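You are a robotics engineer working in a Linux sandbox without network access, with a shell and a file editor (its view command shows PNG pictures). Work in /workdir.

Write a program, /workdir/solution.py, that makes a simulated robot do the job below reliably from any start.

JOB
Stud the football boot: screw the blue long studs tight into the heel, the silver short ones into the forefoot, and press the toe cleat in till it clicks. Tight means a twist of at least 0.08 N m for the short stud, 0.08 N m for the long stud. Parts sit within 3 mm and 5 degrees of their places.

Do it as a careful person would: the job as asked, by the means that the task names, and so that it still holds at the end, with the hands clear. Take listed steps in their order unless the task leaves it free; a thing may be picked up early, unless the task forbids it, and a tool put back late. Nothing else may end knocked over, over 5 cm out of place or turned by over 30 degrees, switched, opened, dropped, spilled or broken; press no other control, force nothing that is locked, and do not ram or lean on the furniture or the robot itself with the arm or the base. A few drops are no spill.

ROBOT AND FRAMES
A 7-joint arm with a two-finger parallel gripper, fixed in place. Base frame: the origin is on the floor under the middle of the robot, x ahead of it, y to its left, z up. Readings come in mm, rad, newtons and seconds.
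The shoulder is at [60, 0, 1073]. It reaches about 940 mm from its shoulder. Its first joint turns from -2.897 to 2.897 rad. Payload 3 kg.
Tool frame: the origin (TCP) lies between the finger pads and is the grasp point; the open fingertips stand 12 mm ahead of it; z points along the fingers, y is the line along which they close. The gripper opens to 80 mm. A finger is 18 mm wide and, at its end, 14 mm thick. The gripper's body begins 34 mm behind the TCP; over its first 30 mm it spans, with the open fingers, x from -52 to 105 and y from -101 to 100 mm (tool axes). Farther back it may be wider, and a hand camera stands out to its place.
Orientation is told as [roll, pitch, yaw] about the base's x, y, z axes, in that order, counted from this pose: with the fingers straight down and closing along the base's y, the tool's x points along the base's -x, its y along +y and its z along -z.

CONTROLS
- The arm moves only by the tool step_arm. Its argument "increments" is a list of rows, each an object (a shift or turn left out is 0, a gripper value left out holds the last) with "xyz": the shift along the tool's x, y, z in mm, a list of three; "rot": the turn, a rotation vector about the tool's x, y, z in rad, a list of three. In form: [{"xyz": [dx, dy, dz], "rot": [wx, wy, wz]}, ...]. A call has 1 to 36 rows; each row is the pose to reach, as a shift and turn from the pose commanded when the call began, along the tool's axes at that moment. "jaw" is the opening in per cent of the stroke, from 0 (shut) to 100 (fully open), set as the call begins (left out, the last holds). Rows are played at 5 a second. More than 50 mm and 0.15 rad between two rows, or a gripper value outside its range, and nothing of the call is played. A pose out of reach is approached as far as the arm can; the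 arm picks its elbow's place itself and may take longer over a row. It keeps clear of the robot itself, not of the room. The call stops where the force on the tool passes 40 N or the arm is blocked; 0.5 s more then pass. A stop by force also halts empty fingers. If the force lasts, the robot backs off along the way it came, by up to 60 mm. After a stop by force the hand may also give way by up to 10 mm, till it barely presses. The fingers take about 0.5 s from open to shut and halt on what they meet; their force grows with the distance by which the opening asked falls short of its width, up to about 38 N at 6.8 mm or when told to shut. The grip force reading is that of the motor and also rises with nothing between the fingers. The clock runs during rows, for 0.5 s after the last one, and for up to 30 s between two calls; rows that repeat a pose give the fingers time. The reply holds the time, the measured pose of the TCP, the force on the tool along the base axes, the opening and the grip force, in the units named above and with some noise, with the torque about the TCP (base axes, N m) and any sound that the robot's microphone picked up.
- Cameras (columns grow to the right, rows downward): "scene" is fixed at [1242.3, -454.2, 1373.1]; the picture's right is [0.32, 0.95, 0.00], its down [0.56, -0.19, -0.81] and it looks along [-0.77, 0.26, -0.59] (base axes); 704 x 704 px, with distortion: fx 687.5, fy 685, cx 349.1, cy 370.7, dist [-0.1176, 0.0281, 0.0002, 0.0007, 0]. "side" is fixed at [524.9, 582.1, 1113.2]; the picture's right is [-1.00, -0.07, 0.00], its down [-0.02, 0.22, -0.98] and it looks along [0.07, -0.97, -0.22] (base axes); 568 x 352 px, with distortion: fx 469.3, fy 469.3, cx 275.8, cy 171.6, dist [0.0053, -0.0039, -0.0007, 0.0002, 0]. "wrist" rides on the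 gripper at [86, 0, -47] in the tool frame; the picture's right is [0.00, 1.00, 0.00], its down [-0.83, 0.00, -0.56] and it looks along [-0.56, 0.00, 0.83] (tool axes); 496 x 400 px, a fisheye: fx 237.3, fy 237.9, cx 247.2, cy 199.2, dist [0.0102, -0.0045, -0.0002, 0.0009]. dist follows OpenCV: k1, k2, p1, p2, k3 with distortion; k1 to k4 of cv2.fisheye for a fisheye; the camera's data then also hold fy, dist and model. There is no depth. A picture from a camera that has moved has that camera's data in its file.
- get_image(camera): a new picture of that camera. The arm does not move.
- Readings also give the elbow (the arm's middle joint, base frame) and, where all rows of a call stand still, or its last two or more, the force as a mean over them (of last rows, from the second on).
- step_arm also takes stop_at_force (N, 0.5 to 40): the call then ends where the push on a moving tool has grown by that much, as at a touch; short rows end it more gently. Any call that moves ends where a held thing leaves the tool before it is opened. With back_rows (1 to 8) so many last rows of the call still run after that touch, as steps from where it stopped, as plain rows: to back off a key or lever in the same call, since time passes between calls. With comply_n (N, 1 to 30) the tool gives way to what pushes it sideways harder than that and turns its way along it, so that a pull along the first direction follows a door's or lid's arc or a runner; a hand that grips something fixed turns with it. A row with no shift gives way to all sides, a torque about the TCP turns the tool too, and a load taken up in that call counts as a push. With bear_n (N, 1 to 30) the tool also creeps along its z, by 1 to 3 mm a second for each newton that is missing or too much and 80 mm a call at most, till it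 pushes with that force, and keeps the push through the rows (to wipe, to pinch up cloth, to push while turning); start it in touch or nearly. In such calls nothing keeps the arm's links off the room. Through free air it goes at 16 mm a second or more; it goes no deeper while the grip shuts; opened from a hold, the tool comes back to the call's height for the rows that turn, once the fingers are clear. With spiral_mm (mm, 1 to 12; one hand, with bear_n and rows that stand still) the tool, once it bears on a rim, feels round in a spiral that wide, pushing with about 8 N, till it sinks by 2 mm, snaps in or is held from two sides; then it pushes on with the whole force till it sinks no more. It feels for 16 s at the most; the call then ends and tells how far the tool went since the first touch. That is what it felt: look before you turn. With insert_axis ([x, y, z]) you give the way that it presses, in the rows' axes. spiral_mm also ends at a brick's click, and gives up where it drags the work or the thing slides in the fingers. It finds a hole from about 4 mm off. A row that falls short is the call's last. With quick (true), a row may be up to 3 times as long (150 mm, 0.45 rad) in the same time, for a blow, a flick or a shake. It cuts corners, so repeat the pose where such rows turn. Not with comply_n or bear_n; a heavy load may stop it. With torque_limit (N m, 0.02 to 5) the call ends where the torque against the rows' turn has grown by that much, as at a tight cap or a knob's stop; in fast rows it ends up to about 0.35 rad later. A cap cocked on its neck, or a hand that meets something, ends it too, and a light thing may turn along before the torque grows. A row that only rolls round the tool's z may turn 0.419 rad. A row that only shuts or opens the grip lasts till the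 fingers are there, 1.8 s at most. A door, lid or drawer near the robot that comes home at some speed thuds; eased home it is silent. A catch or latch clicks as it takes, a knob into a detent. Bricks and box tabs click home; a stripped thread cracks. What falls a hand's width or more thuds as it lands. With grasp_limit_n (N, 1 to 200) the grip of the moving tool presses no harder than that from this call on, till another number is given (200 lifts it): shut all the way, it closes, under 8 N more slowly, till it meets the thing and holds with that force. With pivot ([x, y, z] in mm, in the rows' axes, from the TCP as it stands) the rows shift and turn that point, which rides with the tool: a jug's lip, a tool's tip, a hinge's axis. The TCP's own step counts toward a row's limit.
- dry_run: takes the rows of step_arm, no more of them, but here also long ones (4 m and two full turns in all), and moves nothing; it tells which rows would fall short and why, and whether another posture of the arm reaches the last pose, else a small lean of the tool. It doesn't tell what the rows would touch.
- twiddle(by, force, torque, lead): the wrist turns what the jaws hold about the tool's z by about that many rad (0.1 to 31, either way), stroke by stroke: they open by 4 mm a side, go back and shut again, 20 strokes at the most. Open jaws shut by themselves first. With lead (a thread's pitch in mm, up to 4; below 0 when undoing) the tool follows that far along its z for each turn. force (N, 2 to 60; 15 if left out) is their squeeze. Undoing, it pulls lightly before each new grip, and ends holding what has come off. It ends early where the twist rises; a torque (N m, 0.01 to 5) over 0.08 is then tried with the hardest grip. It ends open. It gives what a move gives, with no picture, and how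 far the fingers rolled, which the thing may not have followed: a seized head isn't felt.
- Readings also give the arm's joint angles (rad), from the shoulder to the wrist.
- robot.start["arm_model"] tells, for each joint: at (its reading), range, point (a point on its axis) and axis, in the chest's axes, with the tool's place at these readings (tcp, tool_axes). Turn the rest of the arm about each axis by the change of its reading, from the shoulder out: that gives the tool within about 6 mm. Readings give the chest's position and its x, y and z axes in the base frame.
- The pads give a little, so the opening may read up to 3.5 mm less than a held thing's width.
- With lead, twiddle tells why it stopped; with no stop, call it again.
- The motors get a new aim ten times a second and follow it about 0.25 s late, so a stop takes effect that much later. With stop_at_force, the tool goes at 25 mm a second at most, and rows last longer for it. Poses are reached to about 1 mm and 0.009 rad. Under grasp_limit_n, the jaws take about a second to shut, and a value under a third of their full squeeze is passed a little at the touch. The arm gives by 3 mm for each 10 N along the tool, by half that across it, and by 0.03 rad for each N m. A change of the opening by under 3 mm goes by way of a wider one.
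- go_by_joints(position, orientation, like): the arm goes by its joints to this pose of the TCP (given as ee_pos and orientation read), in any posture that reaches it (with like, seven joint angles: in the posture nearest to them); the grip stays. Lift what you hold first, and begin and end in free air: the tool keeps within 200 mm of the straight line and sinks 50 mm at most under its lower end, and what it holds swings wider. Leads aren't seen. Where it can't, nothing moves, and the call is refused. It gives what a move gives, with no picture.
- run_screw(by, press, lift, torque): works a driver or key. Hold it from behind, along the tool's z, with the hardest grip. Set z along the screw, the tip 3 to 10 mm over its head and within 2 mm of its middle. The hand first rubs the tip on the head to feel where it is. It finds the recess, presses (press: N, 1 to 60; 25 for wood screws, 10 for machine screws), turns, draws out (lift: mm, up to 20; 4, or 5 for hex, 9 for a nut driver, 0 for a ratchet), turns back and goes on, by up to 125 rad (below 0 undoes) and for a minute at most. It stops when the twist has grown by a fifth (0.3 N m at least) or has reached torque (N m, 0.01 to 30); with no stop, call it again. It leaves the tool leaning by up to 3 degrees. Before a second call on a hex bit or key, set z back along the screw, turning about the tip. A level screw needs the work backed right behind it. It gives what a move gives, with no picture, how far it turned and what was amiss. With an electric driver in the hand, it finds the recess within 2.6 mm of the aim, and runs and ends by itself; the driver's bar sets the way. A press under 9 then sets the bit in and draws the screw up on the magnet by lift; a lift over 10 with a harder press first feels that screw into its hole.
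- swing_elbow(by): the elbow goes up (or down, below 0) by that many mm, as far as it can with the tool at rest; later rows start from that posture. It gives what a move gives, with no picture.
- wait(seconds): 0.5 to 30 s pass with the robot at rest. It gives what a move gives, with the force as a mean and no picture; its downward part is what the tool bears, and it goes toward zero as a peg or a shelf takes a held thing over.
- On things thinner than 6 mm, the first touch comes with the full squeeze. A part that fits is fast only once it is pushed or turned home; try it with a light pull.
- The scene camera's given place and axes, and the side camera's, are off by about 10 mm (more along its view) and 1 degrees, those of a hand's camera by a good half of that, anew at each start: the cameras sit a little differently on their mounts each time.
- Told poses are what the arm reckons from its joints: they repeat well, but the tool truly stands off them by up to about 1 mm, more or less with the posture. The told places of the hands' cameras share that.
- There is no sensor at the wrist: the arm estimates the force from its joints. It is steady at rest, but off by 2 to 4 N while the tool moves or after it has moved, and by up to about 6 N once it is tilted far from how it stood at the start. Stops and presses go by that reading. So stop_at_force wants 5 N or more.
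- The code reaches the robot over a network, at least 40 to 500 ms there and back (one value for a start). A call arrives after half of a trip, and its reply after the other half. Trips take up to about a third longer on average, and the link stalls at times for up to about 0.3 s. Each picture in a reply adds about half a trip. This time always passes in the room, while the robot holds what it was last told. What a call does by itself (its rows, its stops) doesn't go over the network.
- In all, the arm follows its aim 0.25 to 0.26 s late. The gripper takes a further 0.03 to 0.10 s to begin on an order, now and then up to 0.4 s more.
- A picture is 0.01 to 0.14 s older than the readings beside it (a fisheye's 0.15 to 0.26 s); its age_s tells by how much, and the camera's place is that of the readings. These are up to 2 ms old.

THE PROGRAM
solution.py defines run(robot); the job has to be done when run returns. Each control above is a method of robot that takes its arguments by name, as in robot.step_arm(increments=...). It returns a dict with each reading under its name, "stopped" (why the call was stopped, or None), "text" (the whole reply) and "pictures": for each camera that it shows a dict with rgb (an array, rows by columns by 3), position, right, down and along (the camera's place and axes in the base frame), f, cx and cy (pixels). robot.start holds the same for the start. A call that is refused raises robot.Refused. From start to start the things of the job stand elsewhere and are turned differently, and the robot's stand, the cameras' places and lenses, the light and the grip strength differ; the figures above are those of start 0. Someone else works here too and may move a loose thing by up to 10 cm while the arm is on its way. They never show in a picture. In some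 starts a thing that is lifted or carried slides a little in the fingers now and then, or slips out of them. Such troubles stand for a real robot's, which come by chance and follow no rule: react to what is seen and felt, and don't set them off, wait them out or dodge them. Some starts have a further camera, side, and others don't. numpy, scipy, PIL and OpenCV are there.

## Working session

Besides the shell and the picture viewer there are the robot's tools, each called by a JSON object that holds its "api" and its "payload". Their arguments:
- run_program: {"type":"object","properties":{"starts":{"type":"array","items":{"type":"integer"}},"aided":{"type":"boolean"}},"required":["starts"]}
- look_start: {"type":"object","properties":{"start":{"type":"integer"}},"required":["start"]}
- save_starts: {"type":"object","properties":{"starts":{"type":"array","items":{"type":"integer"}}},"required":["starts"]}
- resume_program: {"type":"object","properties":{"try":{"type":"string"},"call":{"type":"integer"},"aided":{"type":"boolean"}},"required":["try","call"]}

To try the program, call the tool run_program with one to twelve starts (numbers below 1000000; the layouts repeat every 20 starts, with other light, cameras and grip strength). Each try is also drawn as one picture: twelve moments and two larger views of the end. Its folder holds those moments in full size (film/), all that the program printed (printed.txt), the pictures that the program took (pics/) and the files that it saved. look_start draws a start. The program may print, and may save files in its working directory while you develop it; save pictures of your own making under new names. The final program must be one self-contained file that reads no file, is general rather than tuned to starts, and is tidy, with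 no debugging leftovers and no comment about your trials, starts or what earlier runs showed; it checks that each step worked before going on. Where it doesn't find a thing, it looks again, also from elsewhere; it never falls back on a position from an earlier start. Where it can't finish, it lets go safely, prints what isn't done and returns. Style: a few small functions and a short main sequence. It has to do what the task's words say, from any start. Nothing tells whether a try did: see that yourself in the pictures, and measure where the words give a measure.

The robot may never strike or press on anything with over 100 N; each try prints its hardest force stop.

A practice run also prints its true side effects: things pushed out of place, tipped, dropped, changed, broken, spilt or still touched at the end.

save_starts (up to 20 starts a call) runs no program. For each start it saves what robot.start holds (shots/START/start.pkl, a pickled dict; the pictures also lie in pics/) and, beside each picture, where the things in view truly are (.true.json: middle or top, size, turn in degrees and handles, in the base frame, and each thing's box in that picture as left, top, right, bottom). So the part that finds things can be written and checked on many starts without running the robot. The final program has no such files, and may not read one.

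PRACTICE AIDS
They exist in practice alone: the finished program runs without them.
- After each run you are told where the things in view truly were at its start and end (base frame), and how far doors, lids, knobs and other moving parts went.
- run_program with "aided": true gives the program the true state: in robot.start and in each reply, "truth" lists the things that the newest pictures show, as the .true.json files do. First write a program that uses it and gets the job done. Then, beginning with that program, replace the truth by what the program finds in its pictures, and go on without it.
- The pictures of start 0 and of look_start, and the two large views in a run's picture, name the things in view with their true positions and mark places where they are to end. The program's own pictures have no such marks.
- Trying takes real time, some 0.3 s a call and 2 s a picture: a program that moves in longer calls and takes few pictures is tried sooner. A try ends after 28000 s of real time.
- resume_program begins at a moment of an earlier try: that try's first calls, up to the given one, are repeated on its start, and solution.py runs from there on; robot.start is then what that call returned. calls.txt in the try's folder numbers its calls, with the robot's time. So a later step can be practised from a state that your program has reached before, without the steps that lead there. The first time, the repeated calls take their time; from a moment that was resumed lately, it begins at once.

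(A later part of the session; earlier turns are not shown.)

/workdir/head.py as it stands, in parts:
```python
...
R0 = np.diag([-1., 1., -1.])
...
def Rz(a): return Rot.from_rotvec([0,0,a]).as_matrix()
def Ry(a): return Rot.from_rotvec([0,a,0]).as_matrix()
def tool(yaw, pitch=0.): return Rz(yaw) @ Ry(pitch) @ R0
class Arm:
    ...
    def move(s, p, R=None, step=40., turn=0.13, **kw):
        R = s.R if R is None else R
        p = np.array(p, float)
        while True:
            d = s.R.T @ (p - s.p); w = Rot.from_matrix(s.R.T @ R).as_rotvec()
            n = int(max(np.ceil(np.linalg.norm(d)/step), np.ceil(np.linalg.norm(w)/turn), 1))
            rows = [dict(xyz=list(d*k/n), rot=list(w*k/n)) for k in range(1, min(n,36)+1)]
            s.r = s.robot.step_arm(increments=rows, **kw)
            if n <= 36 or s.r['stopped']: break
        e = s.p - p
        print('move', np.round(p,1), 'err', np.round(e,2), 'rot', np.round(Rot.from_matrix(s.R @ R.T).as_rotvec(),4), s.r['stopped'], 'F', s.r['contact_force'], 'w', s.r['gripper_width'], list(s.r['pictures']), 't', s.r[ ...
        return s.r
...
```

View /workdir/v/a.png

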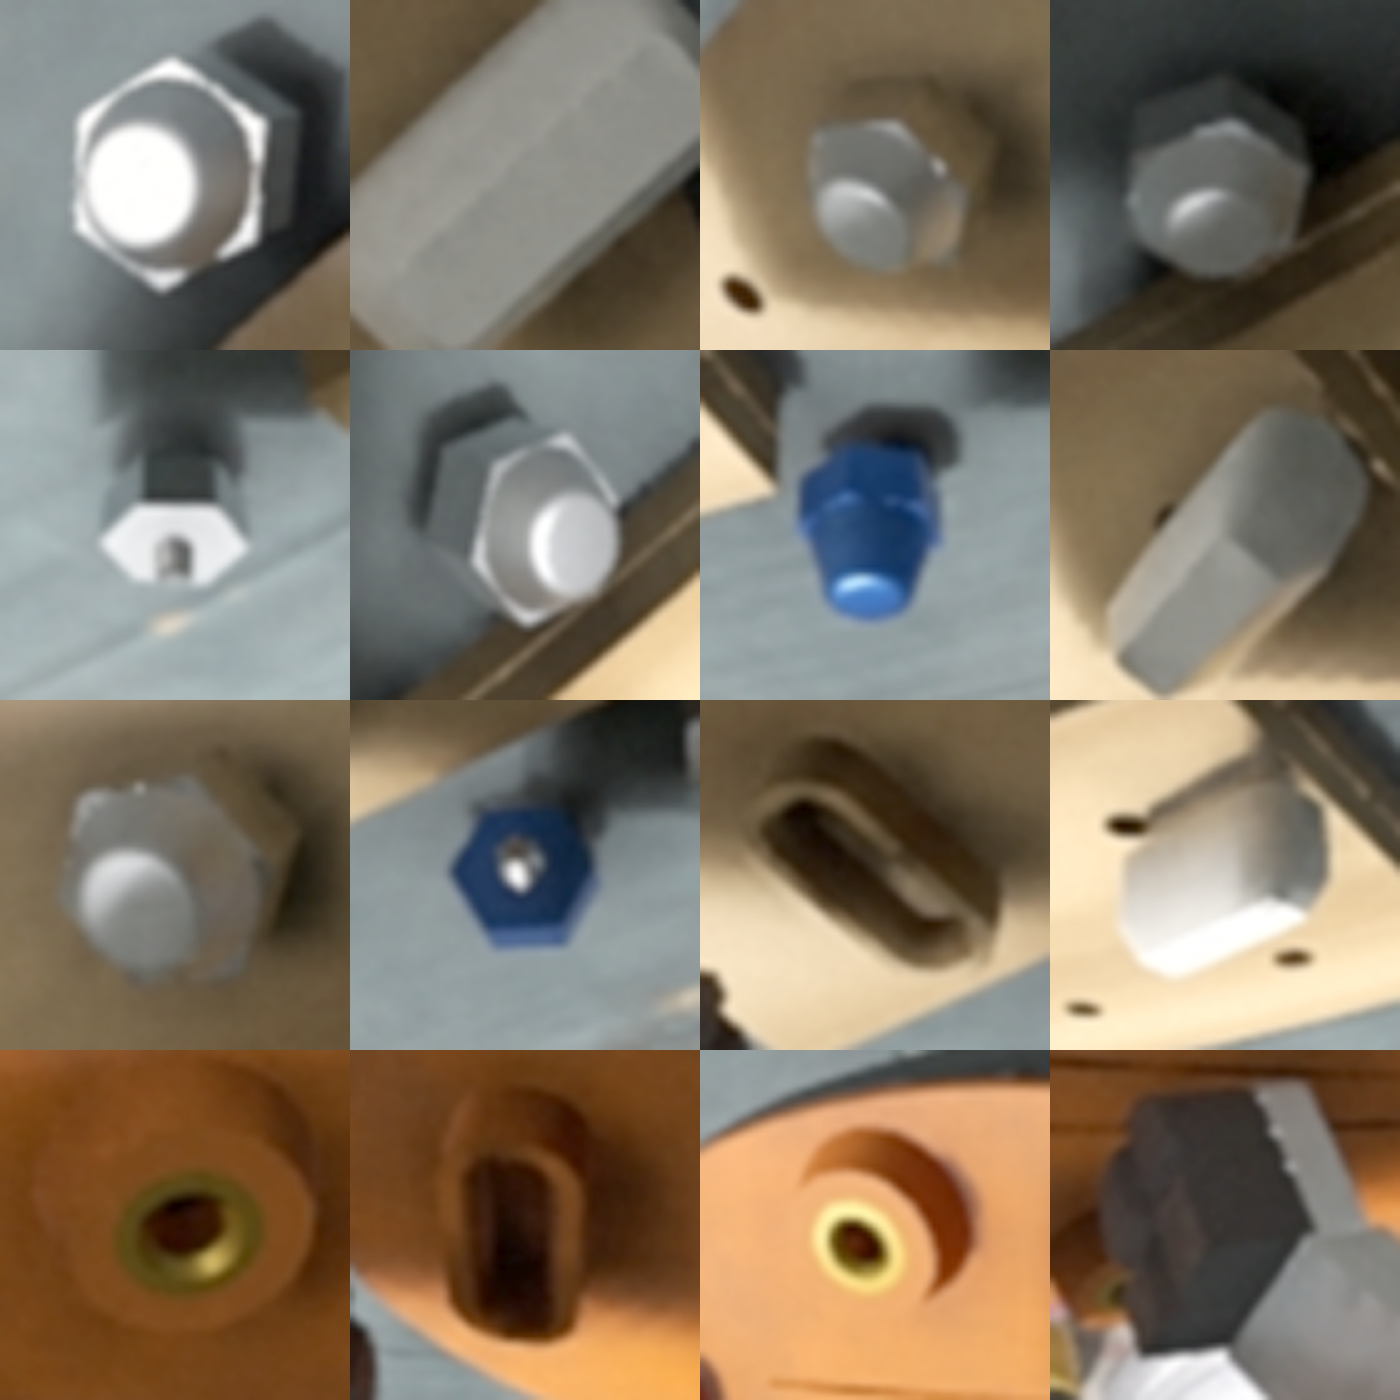

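```bash
cd /workdir
cat head.py > solution.py; cat >> solution.py <<'E'
def run(robot):
    a = Arm(robot)
    spot = np.array([560., -200.]); az = np.arctan2(spot[1], spot[0]-60)
    spot = np.array([640., -270.]); az = np.arctan2(spot[1], spot[0]-60)
    a.move([*spot, 1000], tool(az), jaw=30)
    d = np.radians
    def probe(R, h0, name):
        a.move([*spot, 720+h0+60], R); a.move([*spot, 720+h0], R)
        r = a.move([*spot, 715], R, step=4, stop_at_force=6)
        print('PROBE', name, 'h', round(a.p[2]-720,1), r['contact_force'], r['wrist_torque'], r['orientation'], r['joint angles'])
        a.move([*spot, 720+h0+60], R)
    probe(tool(az), 25, 'vert')
    # -x side down with the tool leaning outward: camera on the far side
    for p in (20,30,40,45,50,55,60):
        probe(tool(az, -d(p)), 100*np.sin(d(p))+15, f'cam down {p}')
    a.move([*spot, 900], tool(az)); a.move([*spot, 900], tool(az+1.6));a.move([*spot, 900], tool(az+np.pi))
    for p in (20,30,40,45,50,55,60,70):
        probe(tool(az+np.pi, d(p)), 60*np.sin(d(p))+15, f'cam up {p}')
    a.move([*spot, 900], tool(az+np.pi/2))
    for p in (15,25,35):
        probe(Rz(az)@Ry(-d(p))@Rz(np.pi/2)@R0, 100*np.sin(d(p))+15, f'side {p}')
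    a.move([*spot, 900], tool(az+np.pi/2))
E
```

```text
(no output)
```

{"api": "run_program", "payload": {"starts": [14], "aided": true}}

```text
start 14: the program ran to its end; ended at 145 s after 82 calls; force stops 0; side effects: none; picture: runs/003_start14/film.png
truly, at the start (base frame, mm): football boot middle [602.0, 486.0, 792.0], turned -151.0 degrees; short stud middle [738.0, 219.0, 729.0], turned -90.0 degrees; short stud middle [899.0, 237.0, 728.0], turned 168.0 degrees; short stud middle [682.0, 252.0, 729.0], turned 29.0 degrees; short stud middle [673.0, 351.0, 729.0], turned 149.0 degrees; long stud middle [727.0, 379.0, 732.0], turned 167.0 degrees; long stud middle [765.0, 307.0, 742.0], turned -46.0 degrees; toe cleat middle [767.0, 185.0, 730.0], turned 123.0 degrees
truly, at the end (base frame, mm): football boot middle [602.0, 486.0, 792.0], turned -151.0 degrees; short stud middle [738.0, 219.0, 729.0], turned -90.0 degrees; short stud middle [899.0, 237.0, 728.0], turned 168.0 degrees; short stud middle [682.0, 252.0, 729.0], turned 29.0 degrees; short stud middle [673.0, 351.0, 729.0], turned 149.0 degrees; long stud middle [727.0, 379.0, 732.0], turned 167.0 degrees; long stud middle [765.0, 307.0, 742.0], turned -46.0 degrees; toe cleat middle [767.0, 185.0, 730.0], turned 123.0 degrees
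[ 640. -270.  715.] err [  4.4  -1.2 114.2] rot [ 0.1728  0.3759 -0.0005] None F [0.0, -2.1, -0.4] w 24.1 [] t 115.7
PROBE cam up 70 h 109.2 [0.0, -2.1, -0.4] [0.19, 0.07, 0.33] [0.003, 0.808, 2.708] [-0.415, 0.693, -0.023, 2.217, -0.012, -0.578, -3.121]
move [ 640.  -270.   851.4] err [  4.3   -1.2  -22.08] rot [ 0.1728  0.3759 -0.0005] None F [0.1, -2.1, -0.8] w 24.1 [] t 116.6
move [ 640. -270.  900.] err [ 0.  -0.2  0.3] rot [ 0.0011  0.0072 -0.0021] None F [-0.6, -0.1, -0.3] w 24.1 [] t 120.1
move [ 640.  -270.   820.9] err [ 0.5  -1.6   0.02] rot [ 0.0015 -0.0086  0.0009] None F [-0.6, -0.6, 0.6] w 24.1 [] t 121.4
move [ 640.  -270.   760.9] err [0.   0.8  0.12] rot [0.0038 0.0035 0.0009] None F [-0.7, -0.3, -1.4] w 24.1 [] t 122.5
move [ 640. -270.  715.] err [ 0.   0.2 -0.5] rot [-0.0037  0.0015  0.0009] None F [-1.4, -1.3, -0.5] w 24.1 [] t 125.5
PROBE side 15 h -5.5 [-1.4, -1.3, -0.5] [0.12, -0.05, 0.12] [-0.262, 0.004, 1.136] [0.094, 0.949, -0.463, 1.841, 1.14, 0.323, -2.356]
move [ 640.  -270.   820.9] err [-0.3   0.6  -0.18] rot [-0.0019  0.0007  0.0029] None F [-0.3, -1.5, -0.7] w 24.1 [] t 126.8
move [ 640.  -270.   837.3] err [ 0.1  -0.4   0.74] rot [ 0.0003 -0.0042 -0.0021] None F [0.1, -1.8, 2.1] w 24.1 [] t 127.9
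move [ 640.  -270.   777.3] err [-0.4  -0.1  -0.06] rot [ 0.0003 -0.0042 -0.0041] None F [-1.9, -2.1, 0.8] w 24.1 [] t 128.9
move [ 640. -270.  715.] err [-0.4 -0.2 -0.3] rot [ 0.0044  0.0094 -0.0021] None F [-0.8, -1.9, -0.2] w 24.1 [] t 132.8
PROBE side 25 h -5.3 [-0.8, -1.9, -0.2] [0.35, -0.1, 0.18] [-0.426, 0.0, 1.133] [-0.026, 0.927, -0.286, 1.815, 1.532, 0.112, -2.794]
move [ 640.  -270.   837.3] err [-1.    0.8  -0.46] rot [ 0.0038 -0.0014  0.0069] None F [-0.2, -0.5, 0.5] w 24.1 [] t 134.3
move [ 640.  -270.   852.4] err [ 0.6  -0.2   0.64] rot [-0.0049 -0.0034  0.0009] None F [-0.2, -2.6, -0.2] w 24.1 [] t 135.4
move [ 640.  -270.   792.4] err [ 0.2   0.2  -0.16] rot [-0.0023 -0.0002 -0.0011] None F [-0.4, -2.3, 0.1] w 24.1 [] t 136.6
move [ 640. -270.  715.] err [ 0.2 -0.2  0. ] rot [-0.0023 -0.0002 -0.0011] None F [1.2, -0.8, 1.1] w 24.1 [] t 141.3
PROBE side 35 h -5.0 [1.2, -0.8, 1.1] [0.17, 0.3, 0.13] [-0.612, 0.002, 1.134] [0.215, 1.025, -0.564, 1.785, 2.272, 0.272, -3.327]
move [ 640.  -270.   852.4] err [-0.4  -0.1   0.04] rot [ 0.0034  0.0027 -0.0001] None F [0.6, -2.1, -1.8] w 24.1 [] t 142.8
move [ 640. -270.  900.] err [-0.6 -0.3 -0.2] rot [ 0.      0.     -0.0021] None F [-0.2, -0.9, -0.4] w 24.1 [] t 144.5
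```

```bash
cd /workdir; sed -i 's/np.array(\[640., -270.\])/np.array([730., -215.])/' solution.py; sed -i "s/^        print('move'/        if VERB: print('move'/" solution.py head.py; sed -i 's/^R0 = /VERB=False\nR0 = /' solution.py head.py; sed -i 's/for p in (20,30,40,45,50,55,60,70)/for p in (20,30,35,40,45,50,55,60)/; s/for p in (20,30,40,45,50,55,60):/for p in (15,20,25,30,35,40,45):/' solution.py
```

```text
(no output)
```

{"api": "run_program", "payload": {"starts": [4], "aided": true}}

```text
start 4: the program ran to its end; ended at 133 s after 82 calls; force stops 2, the hardest at 40 N; side effects: none; picture: runs/004_start4/film.png
truly, at the start (base frame, mm): football boot middle [553.0, -14.0, 792.0], turned -136.0 degrees; short stud middle [458.0, -462.0, 729.0], turned 1.0 degrees; short stud middle [583.0, -283.0, 729.0], turned 0.0 degrees; short stud middle [460.0, -315.0, 729.0], turned -96.0 degrees; short stud middle [445.0, -377.0, 729.0], turned -24.0 degrees; long stud middle [449.0, -434.0, 728.0], turned 92.0 degrees; long stud middle [592.0, -381.0, 728.0], turned -136.0 degrees; toe cleat middle [507.0, -280.0, 730.0], turned -32.0 degrees; stud block middle [520.0, -380.0, 731.0], turned -90.0 degrees
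truly, at the end (base frame, mm): football boot middle [553.0, -14.0, 792.0], turned -136.0 degrees; short stud middle [458.0, -462.0, 729.0], turned 1.0 degrees; short stud middle [583.0, -283.0, 729.0], turned 0.0 degrees; short stud middle [460.0, -315.0, 729.0], turned -96.0 degrees; short stud middle [445.0, -377.0, 729.0], turned -24.0 degrees; long stud middle [449.0, -434.0, 728.0], turned 92.0 degrees; long stud middle [592.0, -381.0, 728.0], turned -136.0 degrees; toe cleat middle [507.0, -280.0, 730.0], turned -32.0 degrees; cream polishing rag middle [922.0, -183.0, 726.0], its own corners [[843.0, -157.0, 723.0], [845.0, -158.0, 729.0], [994.0, -146.0, 729.0], [992.0, -144.0, 723.0]], 55% lying open; black canvas shoe middle [957.0, -81.0, 764.0], turned 169.0 degrees; stud block middle [520.0, -380.0, 731.0], turned -90.0 degrees; brown dusting brush middle [905.0, -435.0, 737.0], turned -2.0 degrees; sponge middle [750.0, -500.0, 736.0]; bamboo lacing stick middle [770.0, 75.0, 722.0], turned 65.0 degrees; shoe cleaner spray trigger middle [710.0, -581.0, 900.0], turned to -0.0 degrees (shut 0.0, open 20.0); black canvas shoe middle [1018.0, 10.0, 764.0], turned -6.0 degrees
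truly, parts that move: shoe cleaner spray trigger turns from 0 (shut) to 20 (open) degrees: -0 at the start, -0 to -0 on the way, -0 at the end
47, -0.443, 1.456, 0.564, 0.768, -0.298]
PROBE cam down 15 h 14.2 [-2.2, -1.3, 2.0] [0.17, 0.0, -0.01] [-0.005, -0.264, -0.308] [0.04, 0.969, -0.344, 1.66, 0.71, 0.356, -0.463]
PROBE cam down 20 h 14.5 [-0.1, -2.1, 2.1] [0.23, -0.03, -0.04] [-0.004, -0.349, -0.307] [0.0, 0.955, -0.272, 1.695, 0.764, 0.223, -0.539]
PROBE cam down 25 h 14.7 [-1.8, -1.1, 2.5] [0.18, 0.05, 0.04] [-0.003, -0.435, -0.316] [-0.087, 0.942, -0.15, 1.726, 0.796, 0.068, -0.614]
PROBE cam down 30 h 14.9 [-2.0, -1.1, 1.8] [0.18, 0.02, -0.07] [0.0, -0.531, -0.309] [-0.246, 0.949, 0.049, 1.742, 0.794, -0.113, -0.731]
PROBE cam down 35 h 42.3 [-2.2, -1.2, 1.3] [0.22, -0.2, 0.02] [-0.002, -0.627, -0.313] [-0.389, 0.92, 0.216, 1.792, 0.728, -0.26, -0.768]
PROBE cam down 40 h 67.8 [-3.0, -1.1, 1.2] [0.15, -0.15, 0.0] [0.0, -0.712, -0.311] [-0.518, 0.901, 0.356, 1.857, 0.623, -0.386, -0.757]
PROBE cam down 45 h 91.3 [-0.1, -2.1, 1.2] [0.31, -0.02, 0.06] [-0.004, -0.791, -0.304] [-0.592, 0.885, 0.433, 1.911, 0.517, -0.48, -0.71]
PROBE cam up 20 h 14.4 [-0.1, -2.1, 2.3] [0.22, 0.13, 0.0] [-0.002, 0.347, 2.836] [-0.318, 0.909, 0.007, 1.752, 0.0, 0.131, -3.15]
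PROBE cam up 30 h 53.2 [-1.3, -1.7, 1.2] [0.22, -0.05, 0.03] [-0.004, 0.53, 2.833] [-0.328, 0.845, 0.007, 1.862, -0.068, -0.096, -3.089]
PROBE cam up 35 h 77.1 [-2.3, -1.6, 0.4] [0.26, -0.12, 0.02] [-0.005, 0.624, 2.83] [-0.314, 0.81, -0.016, 1.916, -0.117, -0.209, -3.033]
PROBE cam up 40 h 100.0 [-1.1, -2.0, 0.8] [0.26, -0.1, 0.07] [0.0, 0.714, 2.834] [-0.271, 0.78, -0.066, 1.96, -0.133, -0.314, -2.991]
PROBE cam up 45 h 119.9 [-2.9, -1.0, 0.3] [0.25, -0.22, -0.05] [-0.005, 0.794, 2.824] [-0.243, 0.757, -0.099, 1.997, -0.129, -0.41, -2.972]
PROBE cam up 50 h 129.7 [-1.5, -2.1, 0.4] [0.22, -0.14, 0.01] [-0.002, 0.838, 2.831] [-0.229, 0.757, -0.115, 1.995, -0.129, -0.45, -2.967]
PROBE cam up 55 h 142.5 [-2.1, -2.8, 0.2] [0.41, -0.26, 0.07] [-0.009, 0.896, 2.827] [-0.216, 0.763, -0.129, 1.986, -0.126, -0.503, -2.958]
PROBE cam up 60 h 146.2 [-2.5, -2.5, 0.7] [0.39, -0.2, 0.2] [-0.009, 0.956, 2.812] [-0.291, 0.78, -0.035, 1.981, -0.021, -0.576, -3.096]
PROBE side 15 h 18.4 [-1.5, -1.7, 3.3] [0.2, 0.1, -0.01] [-0.258, -0.003, 1.26] [0.22, 1.04, -0.562, 1.628, 1.012, 0.487, -2.185]
PROBE side 25 h 21.9 [-1.8, -1.5, 2.9] [0.42, -0.19, 0.07] [-0.429, 0.005, 1.265] [0.148, 0.993, -0.415, 1.674, 1.206, 0.237, -2.429]
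PROBE side 35 h 24.9 [-1.0, -1.4, 2.3] [0.29, 0.02, 0.01] [-0.611, -0.003, 1.259] [0.002, 0.977, -0.206, 1.585, 1.812, 0.033, -3.122]
```

View /workdir/runs/004_start4/film.png

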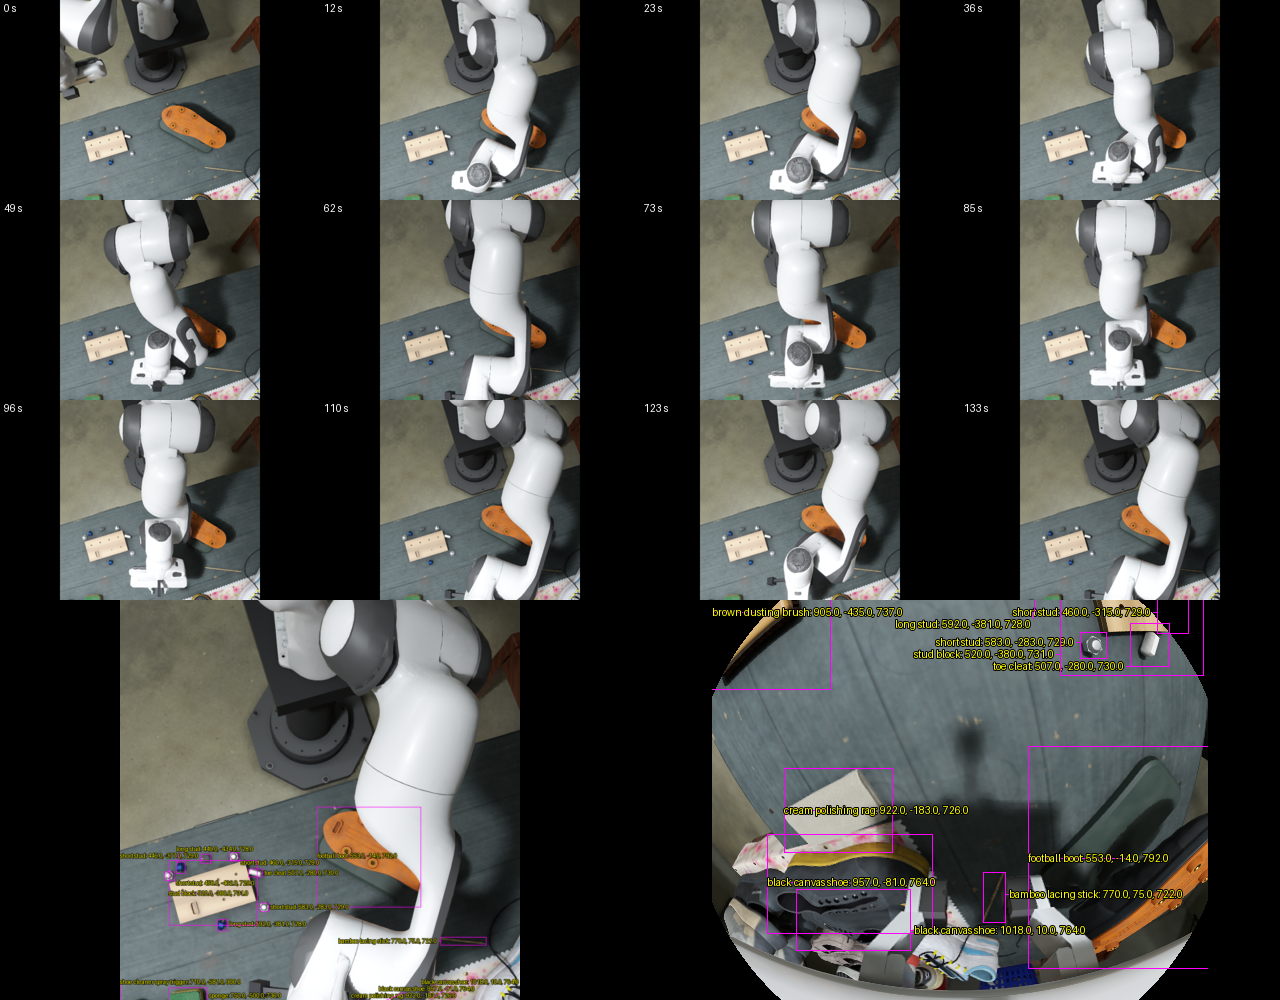

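```bash
cd /workdir; grep PROBE runs/004_start4/printed.txt | head -1; sed -n 20,60p runs/004_start4/calls.txt | cut -c1-200 | grep -v 'step_arm$'
```

```text
PROBE vert h 12.2 [-1.7, -1.7, 3.4] [0.23, 0.02, 0.02] [0.0, 0.0, -0.311] [0.051, 1.047, -0.443, 1.456, 0.564, 0.768, -0.298]
```

```bash
cd /workdir; sed -i 's/np.array(\[730., -215.\])/np.array([775., 10.])/; s/for p in (20,30,35,40,45,50,55,60)/for p in (30,40,45,50,55,60,63)/; s/for p in (15,20,25,30,35,40,45):/for p in (30,33,36,40,45):/; s/for p in (15,25,35)/for p in (35,45)/' solution.py; sed -i "s/print('PROBE', name,/print('PROBE', name, r['stopped'],/" solution.py
```

```text
(no output)
```

{"api": "run_program", "payload": {"starts": [13], "aided": true}}

```text
start 13: the program ran to its end; ended at 123 s after 66 calls; force stops 0; side effects: none; picture: runs/005_start13/film.png
truly, at the start (base frame, mm): football boot middle [457.0, 419.0, 792.0], turned 9.0 degrees; short stud middle [589.0, 129.0, 729.0], turned 156.0 degrees; short stud middle [655.0, 254.0, 729.0], turned -141.0 degrees; short stud middle [532.0, 208.0, 729.0], turned 32.0 degrees; short stud middle [660.0, 67.0, 729.0], turned -76.0 degrees; long stud middle [581.0, 267.0, 728.0], turned -44.0 degrees; long stud middle [680.0, 214.0, 732.0], turned 32.0 degrees; toe cleat middle [747.0, 180.0, 730.0], turned -81.0 degrees; stud block middle [636.0, 170.0, 731.0], turned -45.0 degrees
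truly, at the end (base frame, mm): football boot middle [457.0, 419.0, 792.0], turned 9.0 degrees; short stud middle [589.0, 129.0, 729.0], turned 156.0 degrees; short stud middle [655.0, 254.0, 729.0], turned -141.0 degrees; short stud middle [532.0, 208.0, 729.0], turned 32.0 degrees; short stud middle [660.0, 67.0, 729.0], turned -76.0 degrees; long stud middle [581.0, 267.0, 728.0], turned -44.0 degrees; long stud middle [680.0, 214.0, 732.0], turned 32.0 degrees; toe cleat middle [747.0, 180.0, 730.0], turned -81.0 degrees; shoe cleaner spray trigger middle [913.0, 161.0, 900.0], turned to -0.0 degrees (shut 0.0, open 20.0); shoe cleaner spray middle [940.0, 148.0, 832.0], turned -25.0 degrees; stud block middle [636.0, 170.0, 731.0], turned -45.0 degrees; sponge middle [884.0, 247.0, 736.0]; pale buffing brush middle [993.0, 272.0, 737.0], turned -50.0 degrees; black polishing brush middle [1050.0, 322.0, 737.0], turned -41.0 degrees
truly, parts that move: shoe cleaner spray trigger turns from 0 (shut) to 20 (open) degrees: -0 at the start, -0 to -0 on the way, -0 at the end
 as was asked; the commanded pose now lies on the row's line, as far along as the tool got h 23.2 [-3.2, 2.8, -1.5] [-0.3, -0.28, -0.27] [-0.002, -0.691, 0.021] [-0.019, 0.981, 0.058, 1.819, 0.101, -0.349, -0.131]
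PROBE cam down 45 stopped in row 16: the force on the tool changed by as much as was asked; the commanded pose now lies on the row's line, as far along as the tool got h 32.0 [-0.3, 2.0, -2.6] [-0.25, -0.13, -0.31] [0.004, -0.776, 0.01] [-0.03, 0.991, 0.068, 1.836, 0.082, -0.463, -0.115]
PROBE cam up 30 stopped in row 10: the force on the tool changed by as much as was asked; the commanded pose now lies on the row's line, as far along as the tool got h 15.4 [-2.8, 0.9, -0.9] [-0.28, -0.22, -0.02] [0.0, 0.52, -3.126] [-0.089, 0.963, 0.009, 1.709, -0.744, -0.066, -2.491]
PROBE cam up 40 stopped in row 12: the force on the tool changed by as much as was asked; the commanded pose now lies on the row's line, as far along as the tool got h 15.4 [-2.0, 1.2, -1.3] [-0.14, -0.28, 0.09] [0.0, 0.702, -3.12] [0.223, 1.058, -0.379, 1.726, -0.642, -0.414, -2.318]
PROBE cam up 45 stopped in row 13: the force on the tool changed by as much as was asked; the commanded pose now lies on the row's line, as far along as the tool got h 15.1 [-2.3, 1.7, -3.2] [-0.32, -0.45, 0.0] [0.0, 0.787, -3.126] [0.346, 1.136, -0.518, 1.733, -0.515, -0.55, -2.29]
PROBE cam up 50 None h 53.6 [-2.3, 2.2, -3.5] [-0.18, -0.42, -0.28] [0.0, 0.874, -3.126] [-0.017, 0.977, 0.044, 1.866, 0.028, -0.576, -3.197]
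PROBE cam up 55 None h 116.8 [-2.3, 3.1, -3.1] [-0.26, -0.32, -0.19] [-0.002, 0.925, -3.128] [0.0, 0.836, 0.017, 1.958, 0.009, -0.576, -3.159]
PROBE cam up 60 None h 113.5 [-3.4, 2.2, -4.0] [-0.28, -0.5, -0.1] [-0.001, 0.923, -3.128] [0.002, 0.846, 0.016, 1.946, 0.005, -0.576, -3.157]
PROBE cam up 63 None h 112.3 [-3.7, 1.8, -2.7] [-0.24, -0.43, -0.04] [-0.001, 0.923, -3.128] [0.003, 0.852, 0.014, 1.941, 0.005, -0.574, -3.156]
PROBE side 35 stopped in row 14: the force on the tool changed by as much as was asked; the commanded pose now lies on the row's line, as far along as the tool got h 25.3 [-2.5, 2.2, -2.4] [-0.24, -0.29, -0.11] [-0.609, 0.002, 1.585] [0.37, 1.004, -0.264, 1.567, 1.721, 0.063, -2.995]
PROBE side 45 stopped in row 13: the force on the tool changed by as much as was asked; the commanded pose now lies on the row's line, as far along as the tool got h 41.0 [-8.2, 3.8, 7.0] [0.03, 0.85, -0.32] [-0.782, -0.002, 1.579] [0.709, 1.119, -0.7, 1.613, 2.356, 0.311, -3.283]
```

```bash
cd /workdir; grep PROBE runs/005_start13/printed.txt | sed 's/stopped in.*tool got/STOP/' | cut -c1-60
```

```text
PROBE vert STOP h 12.7 [-1.4, 0.1, 3.4] [0.0, 0.03, -0.11] [
PROBE cam down 30 STOP h 15.3 [-1.7, 0.2, -1.3] [-0.09, -0.2
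PROBE cam down 33 STOP h 15.4 [-1.6, 1.7, -2.5] [-0.29, -0.2
PROBE cam down 36 STOP h 16.2 [-1.3, 1.3, -3.3] [-0.22, -0.4
PROBE cam down 40 STOP h 23.2 [-3.2, 2.8, -1.5] [-0.3, -0.28
PROBE cam down 45 STOP h 32.0 [-0.3, 2.0, -2.6] [-0.25, -0.1
PROBE cam up 30 STOP h 15.4 [-2.8, 0.9, -0.9] [-0.28, -0.22,
PROBE cam up 40 STOP h 15.4 [-2.0, 1.2, -1.3] [-0.14, -0.28,
PROBE cam up 45 STOP h 15.1 [-2.3, 1.7, -3.2] [-0.32, -0.45,
PROBE cam up 50 None h 53.6 [-2.3, 2.2, -3.5] [-0.18, -0.42,
PROBE cam up 55 None h 116.8 [-2.3, 3.1, -3.1] [-0.26, -0.32
PROBE cam up 60 None h 113.5 [-3.4, 2.2, -4.0] [-0.28, -0.5,
PROBE cam up 63 None h 112.3 [-3.7, 1.8, -2.7] [-0.24, -0.43
PROBE side 35 STOP h 25.3 [-2.5, 2.2, -2.4] [-0.24, -0.29, -
PROBE side 45 STOP h 41.0 [-8.2, 3.8, 7.0] [0.03, 0.85, -0.3
```

```bash
cd /workdir
cat > head.py <<'E'
import numpy as np, cv2, pickle, time
from scipy.spatial.transform import Rotation as Rot
VERB = False
UP = np.array([0., 0., 1.])
R0 = np.diag([-1., 1., -1.])
SHOULDER = np.array([60., 0., 1073.])
def unit(v): return v / np.linalg.norm(v, axis=-1, keepdims=True)
def turn(v): return Rot.from_rotvec(v).as_matrix()
def Rz(a): return turn([0,0,a])
def Ry(a): return turn([0,a,0])
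def Rx(a): return turn([a,0,0])
def tool(yaw, pitch=0.): return Rz(yaw) @ Ry(pitch) @ R0
def azimuth(p): return np.arctan2(p[1]-SHOULDER[1], p[0]-SHOULDER[0])
def split(p, R):
    """lean (rotation vector) and roll of the tool, counted from the arm's plane"""
    M = Rz(-azimuth(p)) @ R @ R0
    ax = np.cross(UP, M[:,2]); n = np.linalg.norm(ax)
    lean = ax / max(n,1e-9) * np.arctan2(n, M[2,2])
    N = turn(-lean) @ M
    roll = (np.arctan2(N[1,0], N[0,0]) + 2.356) % (2*np.pi) - 2.356
    return lean, roll
def join(p, lean, roll): return Rz(azimuth(p)) @ turn(lean) @ Rz(roll) @ R0
def posture(p, R):
    z = R[:,2]; q = p - 207.1*z; v = q - SHOULDER
    d = unit(v - (v@z)*z); w = q - 88*d
    L = np.linalg.norm(w-SHOULDER); u = (w-SHOULDER)/L
    a = (326.6**2 - 392.8**2 + L*L)/(2*L); h = np.sqrt(max(326.6**2-a*a, 0))
    f = w - (SHOULDER + a*u + h*unit(-z + (z@u)*u))
    q6 = np.arctan2(f@d, f@z) - 0.211
    q7 = (np.arctan2(d@R[:,1], -d@R[:,0]) + 3.927) % (2*np.pi) - 3.927
    return w, SHOULDER + a*u + h*unit(UP - u[2]*u), L, q6, q7
def reachable(p, R, far=708):
    w, e, L, q6, q7 = posture(p, R)
    return L < far and q6 > -0.5 and -3.4 < q7 < 1.8
class Arm:
    def __init__(s, robot):
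        s.robot = robot; s.r = robot.start; s.log=[]
    @property
    def p(s): return np.array(s.r['ee_pos'], float)
    @property
    def R(s): return Rot.from_euler('xyz', s.r['orientation']).as_matrix() @ R0
    def line(s, p0, Ra, p1, Rb, step=40.):
        (l0, r0), (l1, r1) = split(p0, Ra), split(p1, Rb)
        ang = np.linalg.norm(l1-l0) + abs(r1-r0) + abs(azimuth(p1)-azimuth(p0))
        n = int(max(np.ceil(np.linalg.norm(p1-p0)/step), np.ceil(ang/0.13), 1))
        return [(p0+(p1-p0)*t, join(p0+(p1-p0)*t, l0+(l1-l0)*t, r0+(r1-r0)*t)) for t in np.arange(1,n+1)/n]
    def play(s, poses, **kw):
        for k in range(0, len(poses), 22):
            p, R = s.p, s.R
            rows = [dict(xyz=list(R.T@(q-p)), rot=list(Rot.from_matrix(R.T@Q).as_rotvec())) for q, Q in poses[k:k+22]]
            s.r = s.robot.step_arm(increments=rows, **kw)
            if s.r['stopped']: break
        return s.r
    def move(s, p, R=None, step=40., **kw):
        R = s.R if R is None else R
        p = np.array(p, float)
        s.play(s.line(s.p, s.R, p, R, step), **kw)
        if VERB or np.linalg.norm(s.p-p) > 4: print('move', np.round(p,1), 'err', np.round(s.p-p,2), 'rot', np.round(Rot.from_matrix(s.R @ R.T).as_rotvec(),4), (s.r['stopped'] or '')[:60], 'F', s.r['contact_force'], 'w', s.r['gripper_width'], 't', s.r['clock'])
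        return s.r
    def shot(s, tag='', cam='wrist'):
        r = s.robot.get_image(camera=cam)
        s.log.append(dict(tag=tag, cam=cam, pic=r['pictures'][cam], p=s.p, R=s.R, width=s.r['gripper_width'], q=s.r['joint angles'], truth=r.get('truth')))
        return r
    def save(s):
        pickle.dump(s.log, open('log.pkl','wb'))
E
cat head.py > solution.py; cat >> solution.py <<'E'
HAND = np.array([[x,y,z] for x in (-30,30) for y in (-100,-50,0,50,100) for z in (-38,-100)] + [[100,0,-50],[-52,0,-50],[0,-55,12],[0,55,12]], float)
def run(robot):
    a = Arm(robot)
    T = robot.start['truth']
    boot = np.array(T[0]['centre']); boot[2] = 862; byaw = np.radians(T[0]['yaw'])
    d = np.radians
    def clear(p, R):
        pts = (HAND @ R.T + p - boot) @ Rz(byaw)
        e = np.maximum(np.abs(pts[:,:2]) - [135, 55], 0)
        return np.min(np.hypot(np.linalg.norm(e,axis=1), np.maximum(pts[:,2],0))) > 20
    for roll, pitch, side, t in [(0,0,0,(10,0,130)), (-90,0,0,(40,0,110)), (0,-28,0,(0,0,110)), (0,0,25,(20,0,120)), (0,0,-25,(20,0,120)), (0,15,0,(0,0,110)), (90,0,0,(40,0,110)), (180,0,0,(60,0,110)), (180,28,0,(40,0,120)), (0,0,0,(40,0,70))]:
        R = Rz(azimuth(boot)+d(roll)) @ Ry(d(pitch)) @ Rx(d(side)) @ R0
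        p = boot - R @ np.array(t, float)
        while not reachable(p, R, 700): p -= 5*unit(p-SHOULDER)*[1,1,0]
        a.move(p, R, jaw=100); a.shot('boot')
    parts = [t for t in T if t['name'] in ('short stud','long stud','toe cleat')]
    c = np.mean([t['centre'] for t in parts], 0)
    a.move(a.p*[1,1,0]+[0,0,970])
    for roll, t, z in [(0,(20,0),970), (-80,(30,0),930), (0,(0,70),930), (0,(0,-70),930), (90,(30,0),930), (180,(30,0),930)]:
        R = tool(azimuth(c)+d(roll))
        p = c - R @ np.array([*t,0.]); p[2] = z
        while not reachable(p, R, 700): p -= 5*unit(p-SHOULDER)*[1,1,0]
        a.move(p, R); a.shot('survey')
    T2 = a.log[-1]['truth']
    bottle = [np.array(t['centre']) for l in a.log for t in l['truth'] if t['name']=='shoe cleaner spray']
    for rolls in ([0,-30,30], [-90,-60], [90,60,120], [180,150]):
        for i, t in enumerate(parts):
            for roll in rolls:
                c = np.array(t['centre'], float)
                R = tool(azimuth(c)+d(roll))
                p = c - R @ np.array([25,0,0.]); p[2] = 790
                while not reachable(p, R, 705): p -= 5*unit(p-SHOULDER)*[1,1,0]
                if clear(p, R) and all(np.linalg.norm((p-b)[:2])>165 for b in bottle): break
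            else: continue
            way = a.line(a.p, a.R, p, R, 15)
            if not all(clear(*w) for w in way):
                a.move([*a.p[:2], 900]); a.move([*p[:2], 900], R)
            a.move(p, R); a.shot(f'part{i}')
    a.save()
E
```

```text
(no output)
```

{"api": "run_program", "payload": {"starts": [0,17], "aided": true}}

```text
start 0: the program ran to its end; ended at 126 s after 92 calls; force stops 0; side effects: none; picture: runs/006_start0/film.png
truly, at the start (base frame, mm): football boot middle [746.0, -48.0, 792.0], turned -103.0 degrees; short stud middle [734.0, -434.0, 729.0], turned 177.0 degrees; short stud middle [611.0, -408.0, 729.0], turned 46.0 degrees; short stud middle [648.0, -450.0, 740.0], turned -90.0 degrees; short stud middle [637.0, -546.0, 729.0], turned 72.0 degrees; long stud middle [731.0, -341.0, 732.0], turned -158.0 degrees; long stud middle [744.0, -473.0, 728.0], turned -110.0 degrees; toe cleat middle [649.0, -356.0, 746.0], turned 14.0 degrees
truly, at the end (base frame, mm): football boot middle [746.0, -48.0, 792.0], turned -103.0 degrees; short stud middle [734.0, -434.0, 729.0], turned 177.0 degrees; short stud middle [611.0, -408.0, 729.0], turned 46.0 degrees; short stud middle [648.0, -450.0, 740.0], turned -90.0 degrees; short stud middle [637.0, -546.0, 729.0], turned 72.0 degrees; long stud middle [731.0, -341.0, 732.0], turned -158.0 degrees; long stud middle [744.0, -473.0, 728.0], turned -110.0 degrees; toe cleat middle [649.0, -356.0, 746.0], turned 14.0 degrees; stud block middle [670.0, -430.0, 731.0], turned -90.0 degrees; sponge middle [900.0, -550.0, 736.0]; shoe cleaner spray trigger middle [859.0, -631.0, 900.0], turned to -0.0 degrees (shut 0.0, open 20.0); shoe cleaner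 spray middle [870.0, -660.0, 832.0], turned -70.0 degrees
truly, parts that move: shoe cleaner spray trigger turns from 0 (shut) to 20 (open) degrees: -0 at the start, -0 to -0 on the way, -0 at the end

start 17: the program ran to its end; ended at 124 s after 92 calls; force stops 0; side effects: none; picture: runs/006_start17/film.png
truly, at the start (base frame, mm): football boot middle [374.0, 641.0, 792.0], turned 41.0 degrees; short stud middle [496.0, 403.0, 729.0], turned 174.0 degrees; short stud middle [700.0, 370.0, 729.0], turned -127.0 degrees; short stud middle [706.0, 349.0, 729.0], turned 132.0 degrees; short stud middle [689.0, 239.0, 728.0], turned 93.0 degrees; long stud middle [612.0, 246.0, 732.0], turned 99.0 degrees; long stud middle [527.0, 413.0, 732.0], turned -177.0 degrees; toe cleat middle [594.0, 434.0, 730.0], turned -128.0 degrees
truly, at the end (base frame, mm): football boot middle [374.0, 641.0, 792.0], turned 41.0 degrees; short stud middle [496.0, 403.0, 729.0], turned 174.0 degrees; short stud middle [700.0, 370.0, 729.0], turned -127.0 degrees; short stud middle [706.0, 349.0, 729.0], turned 132.0 degrees; short stud middle [689.0, 239.0, 728.0], turned 93.0 degrees; long stud middle [612.0, 246.0, 732.0], turned 99.0 degrees; long stud middle [527.0, 413.0, 732.0], turned -177.0 degrees; toe cleat middle [594.0, 434.0, 730.0], turned -128.0 degrees; stud block middle [601.0, 347.0, 731.0], turned -45.0 degrees; sponge middle [848.0, 425.0, 736.0]; shoe cleaner spray trigger middle [877.0, 339.0, 900.0], turned to -0.0 degrees (shut 0.0, open 20.0); shoe cleaner spray middle [905.0, 326.0, 832.0], turned -25.0 degrees; brown dusting brush middle [912.0, 580.0, 737.0], turned 43.0 degrees; pale buffing brush middle [958.0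, 449.0, 737.0], turned -50.0 degrees; cream polishing rag middle [746.0, 770.0, 726.0], its own corners [[672.0, 733.0, 723.0], [674.0, 734.0, 729.0], [770.0, 847.0, 729.0], [767.0, 847.0, 723.0]], 55% lying open; bamboo lacing stick middle [456.0, 845.0, 722.0], turned 110.0 degrees
truly, parts that move: shoe cleaner spray trigger turns from 0 (shut) to 20 (open) degrees: -0 at the start, -0 to -0 on the way, -0 at the end
```

```bash
cd /workdir; cat > vis.py <<'E'
import numpy as np, cv2, pickle, glob
from head import *
class View:
    def __init__(s, pic, fix=None):
        s.pic = pic; s.rgb = pic['rgb']
        s.A0 = np.array([pic['right'], pic['down'], pic['along']], float).T
        u,_,vt = np.linalg.svd(s.A0); s.A0 = u@vt
        s.c0 = np.array(pic['position'], float)
        s.set(np.zeros(6) if fix is None else fix)
    def set(s, fix):
        s.c = s.c0 + s.A0 @ fix[:3]; s.A = s.A0 @ turn(fix[3:6])
    def project(s, P):
        q = (P - s.c) @ s.A; k = s.pic['dist']
        r = np.hypot(q[...,0], q[...,1]) + 1e-9
        if s.pic['model'] == 'fisheye':
            t = np.arctan2(r, q[...,2]); t2 = t*t
            m = t*(1+t2*(k[0]+t2*(k[1]+t2*(k[2]+t2*k[3]))))/r
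        else:
            t2 = np.minimum((r/np.maximum(q[...,2],1))**2, 1.5)
            m = (1+t2*(k[0]+t2*k[1]))/np.maximum(q[...,2],1)
        return np.stack([s.pic['f']*m*q[...,0]+s.pic['cx'], s.pic['fy']*m*q[...,1]+s.pic['cy']], -1)
    def warp(s, P, img=None, interp=cv2.INTER_LINEAR):
        uv = s.project(P).astype(np.float32)
        return cv2.remap(s.rgb if img is None else img, uv[...,0], uv[...,1], interp)
def grid(c, hx, hy, res, yaw=0.):
    X, Y = np.meshgrid(np.arange(-hx, hx+1e-6, res), np.arange(hy, -hy-1e-6, -res))
    return np.stack([X, Y, 0*X], -1) @ Rz(yaw).T + c
def load(s):
    f = sorted(glob.glob(f'runs/00[6-9]_start{s}/log.pkl'))[-1]
    return pickle.load(open(f,'rb'))
def truth(s):
    import json
    return json.load(open(f'shots/{s%20}/pics/000_scene.true.json'))['things']
E
cat > z.py <<'E'
from vis import *
rows=[]
for s in (0,17):
    L=load(s); b=truth(s)[0]
    G=grid(np.array([*b['centre'][:2],865.]),145,60,0.8,np.radians(b['yaw']))
    ims=[View(l['pic']).warp(G)[:,:,::-1] for l in L if l['tag']=='boot']
    rows.append(np.hstack([np.vstack(ims[:5]),np.vstack(ims[5:])]))
cv2.imwrite('v/a.png',np.hstack(rows))
E
python3 z.py
```

```text
(no output)
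```

View /workdir/v/a.png

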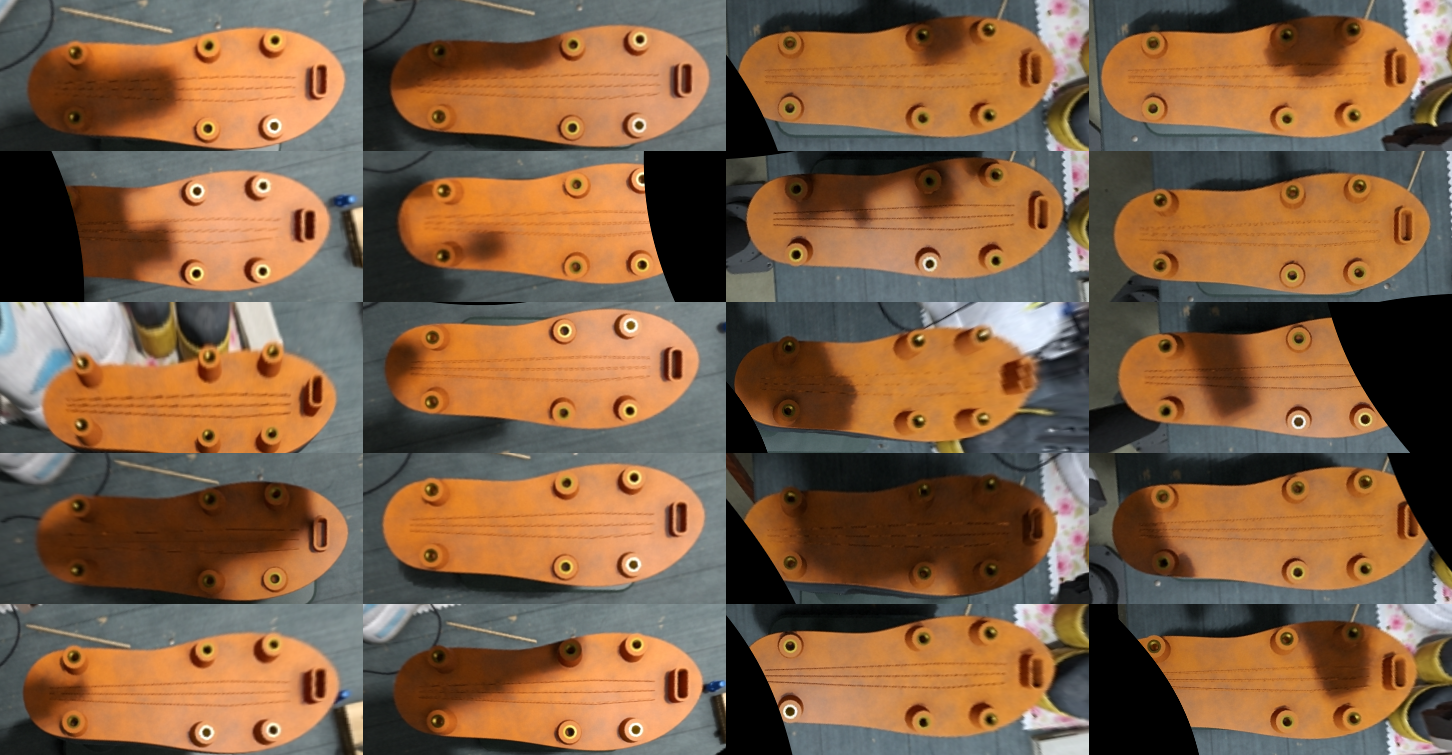

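```bash
cd /workdir; cat > z.py <<'E'
from vis import *
rows=[]
for s in (0,17):
    L=load(s); b=truth(s)[0]
    G=grid(np.array([*b['centre'][:2],865.])+Rz(np.radians(b['yaw']))@[60,0,0],65,50,0.4,np.radians(b['yaw']))
    ims=[]
    for l in [l for l in L if l['tag']=='boot'][0:10:3]:
        w=View(l['pic']).warp(G,interp=cv2.INTER_CUBIC).astype(np.float32)
        g=(w[...,1]-w[...,2]*0)/(w[...,0]+3)
        ims.append(np.vstack([w[:,:,::-1].astype(np.uint8), cv2.cvtColor(np.clip((g-0.3)*400,0,255).astype(np.uint8),cv2.COLOR_GRAY2BGR)]))
    rows.append(np.hstack(ims))
cv2.imwrite('v/a.png',np.vstack(rows))
E
python3 z.py
```

```text
(no output)
```

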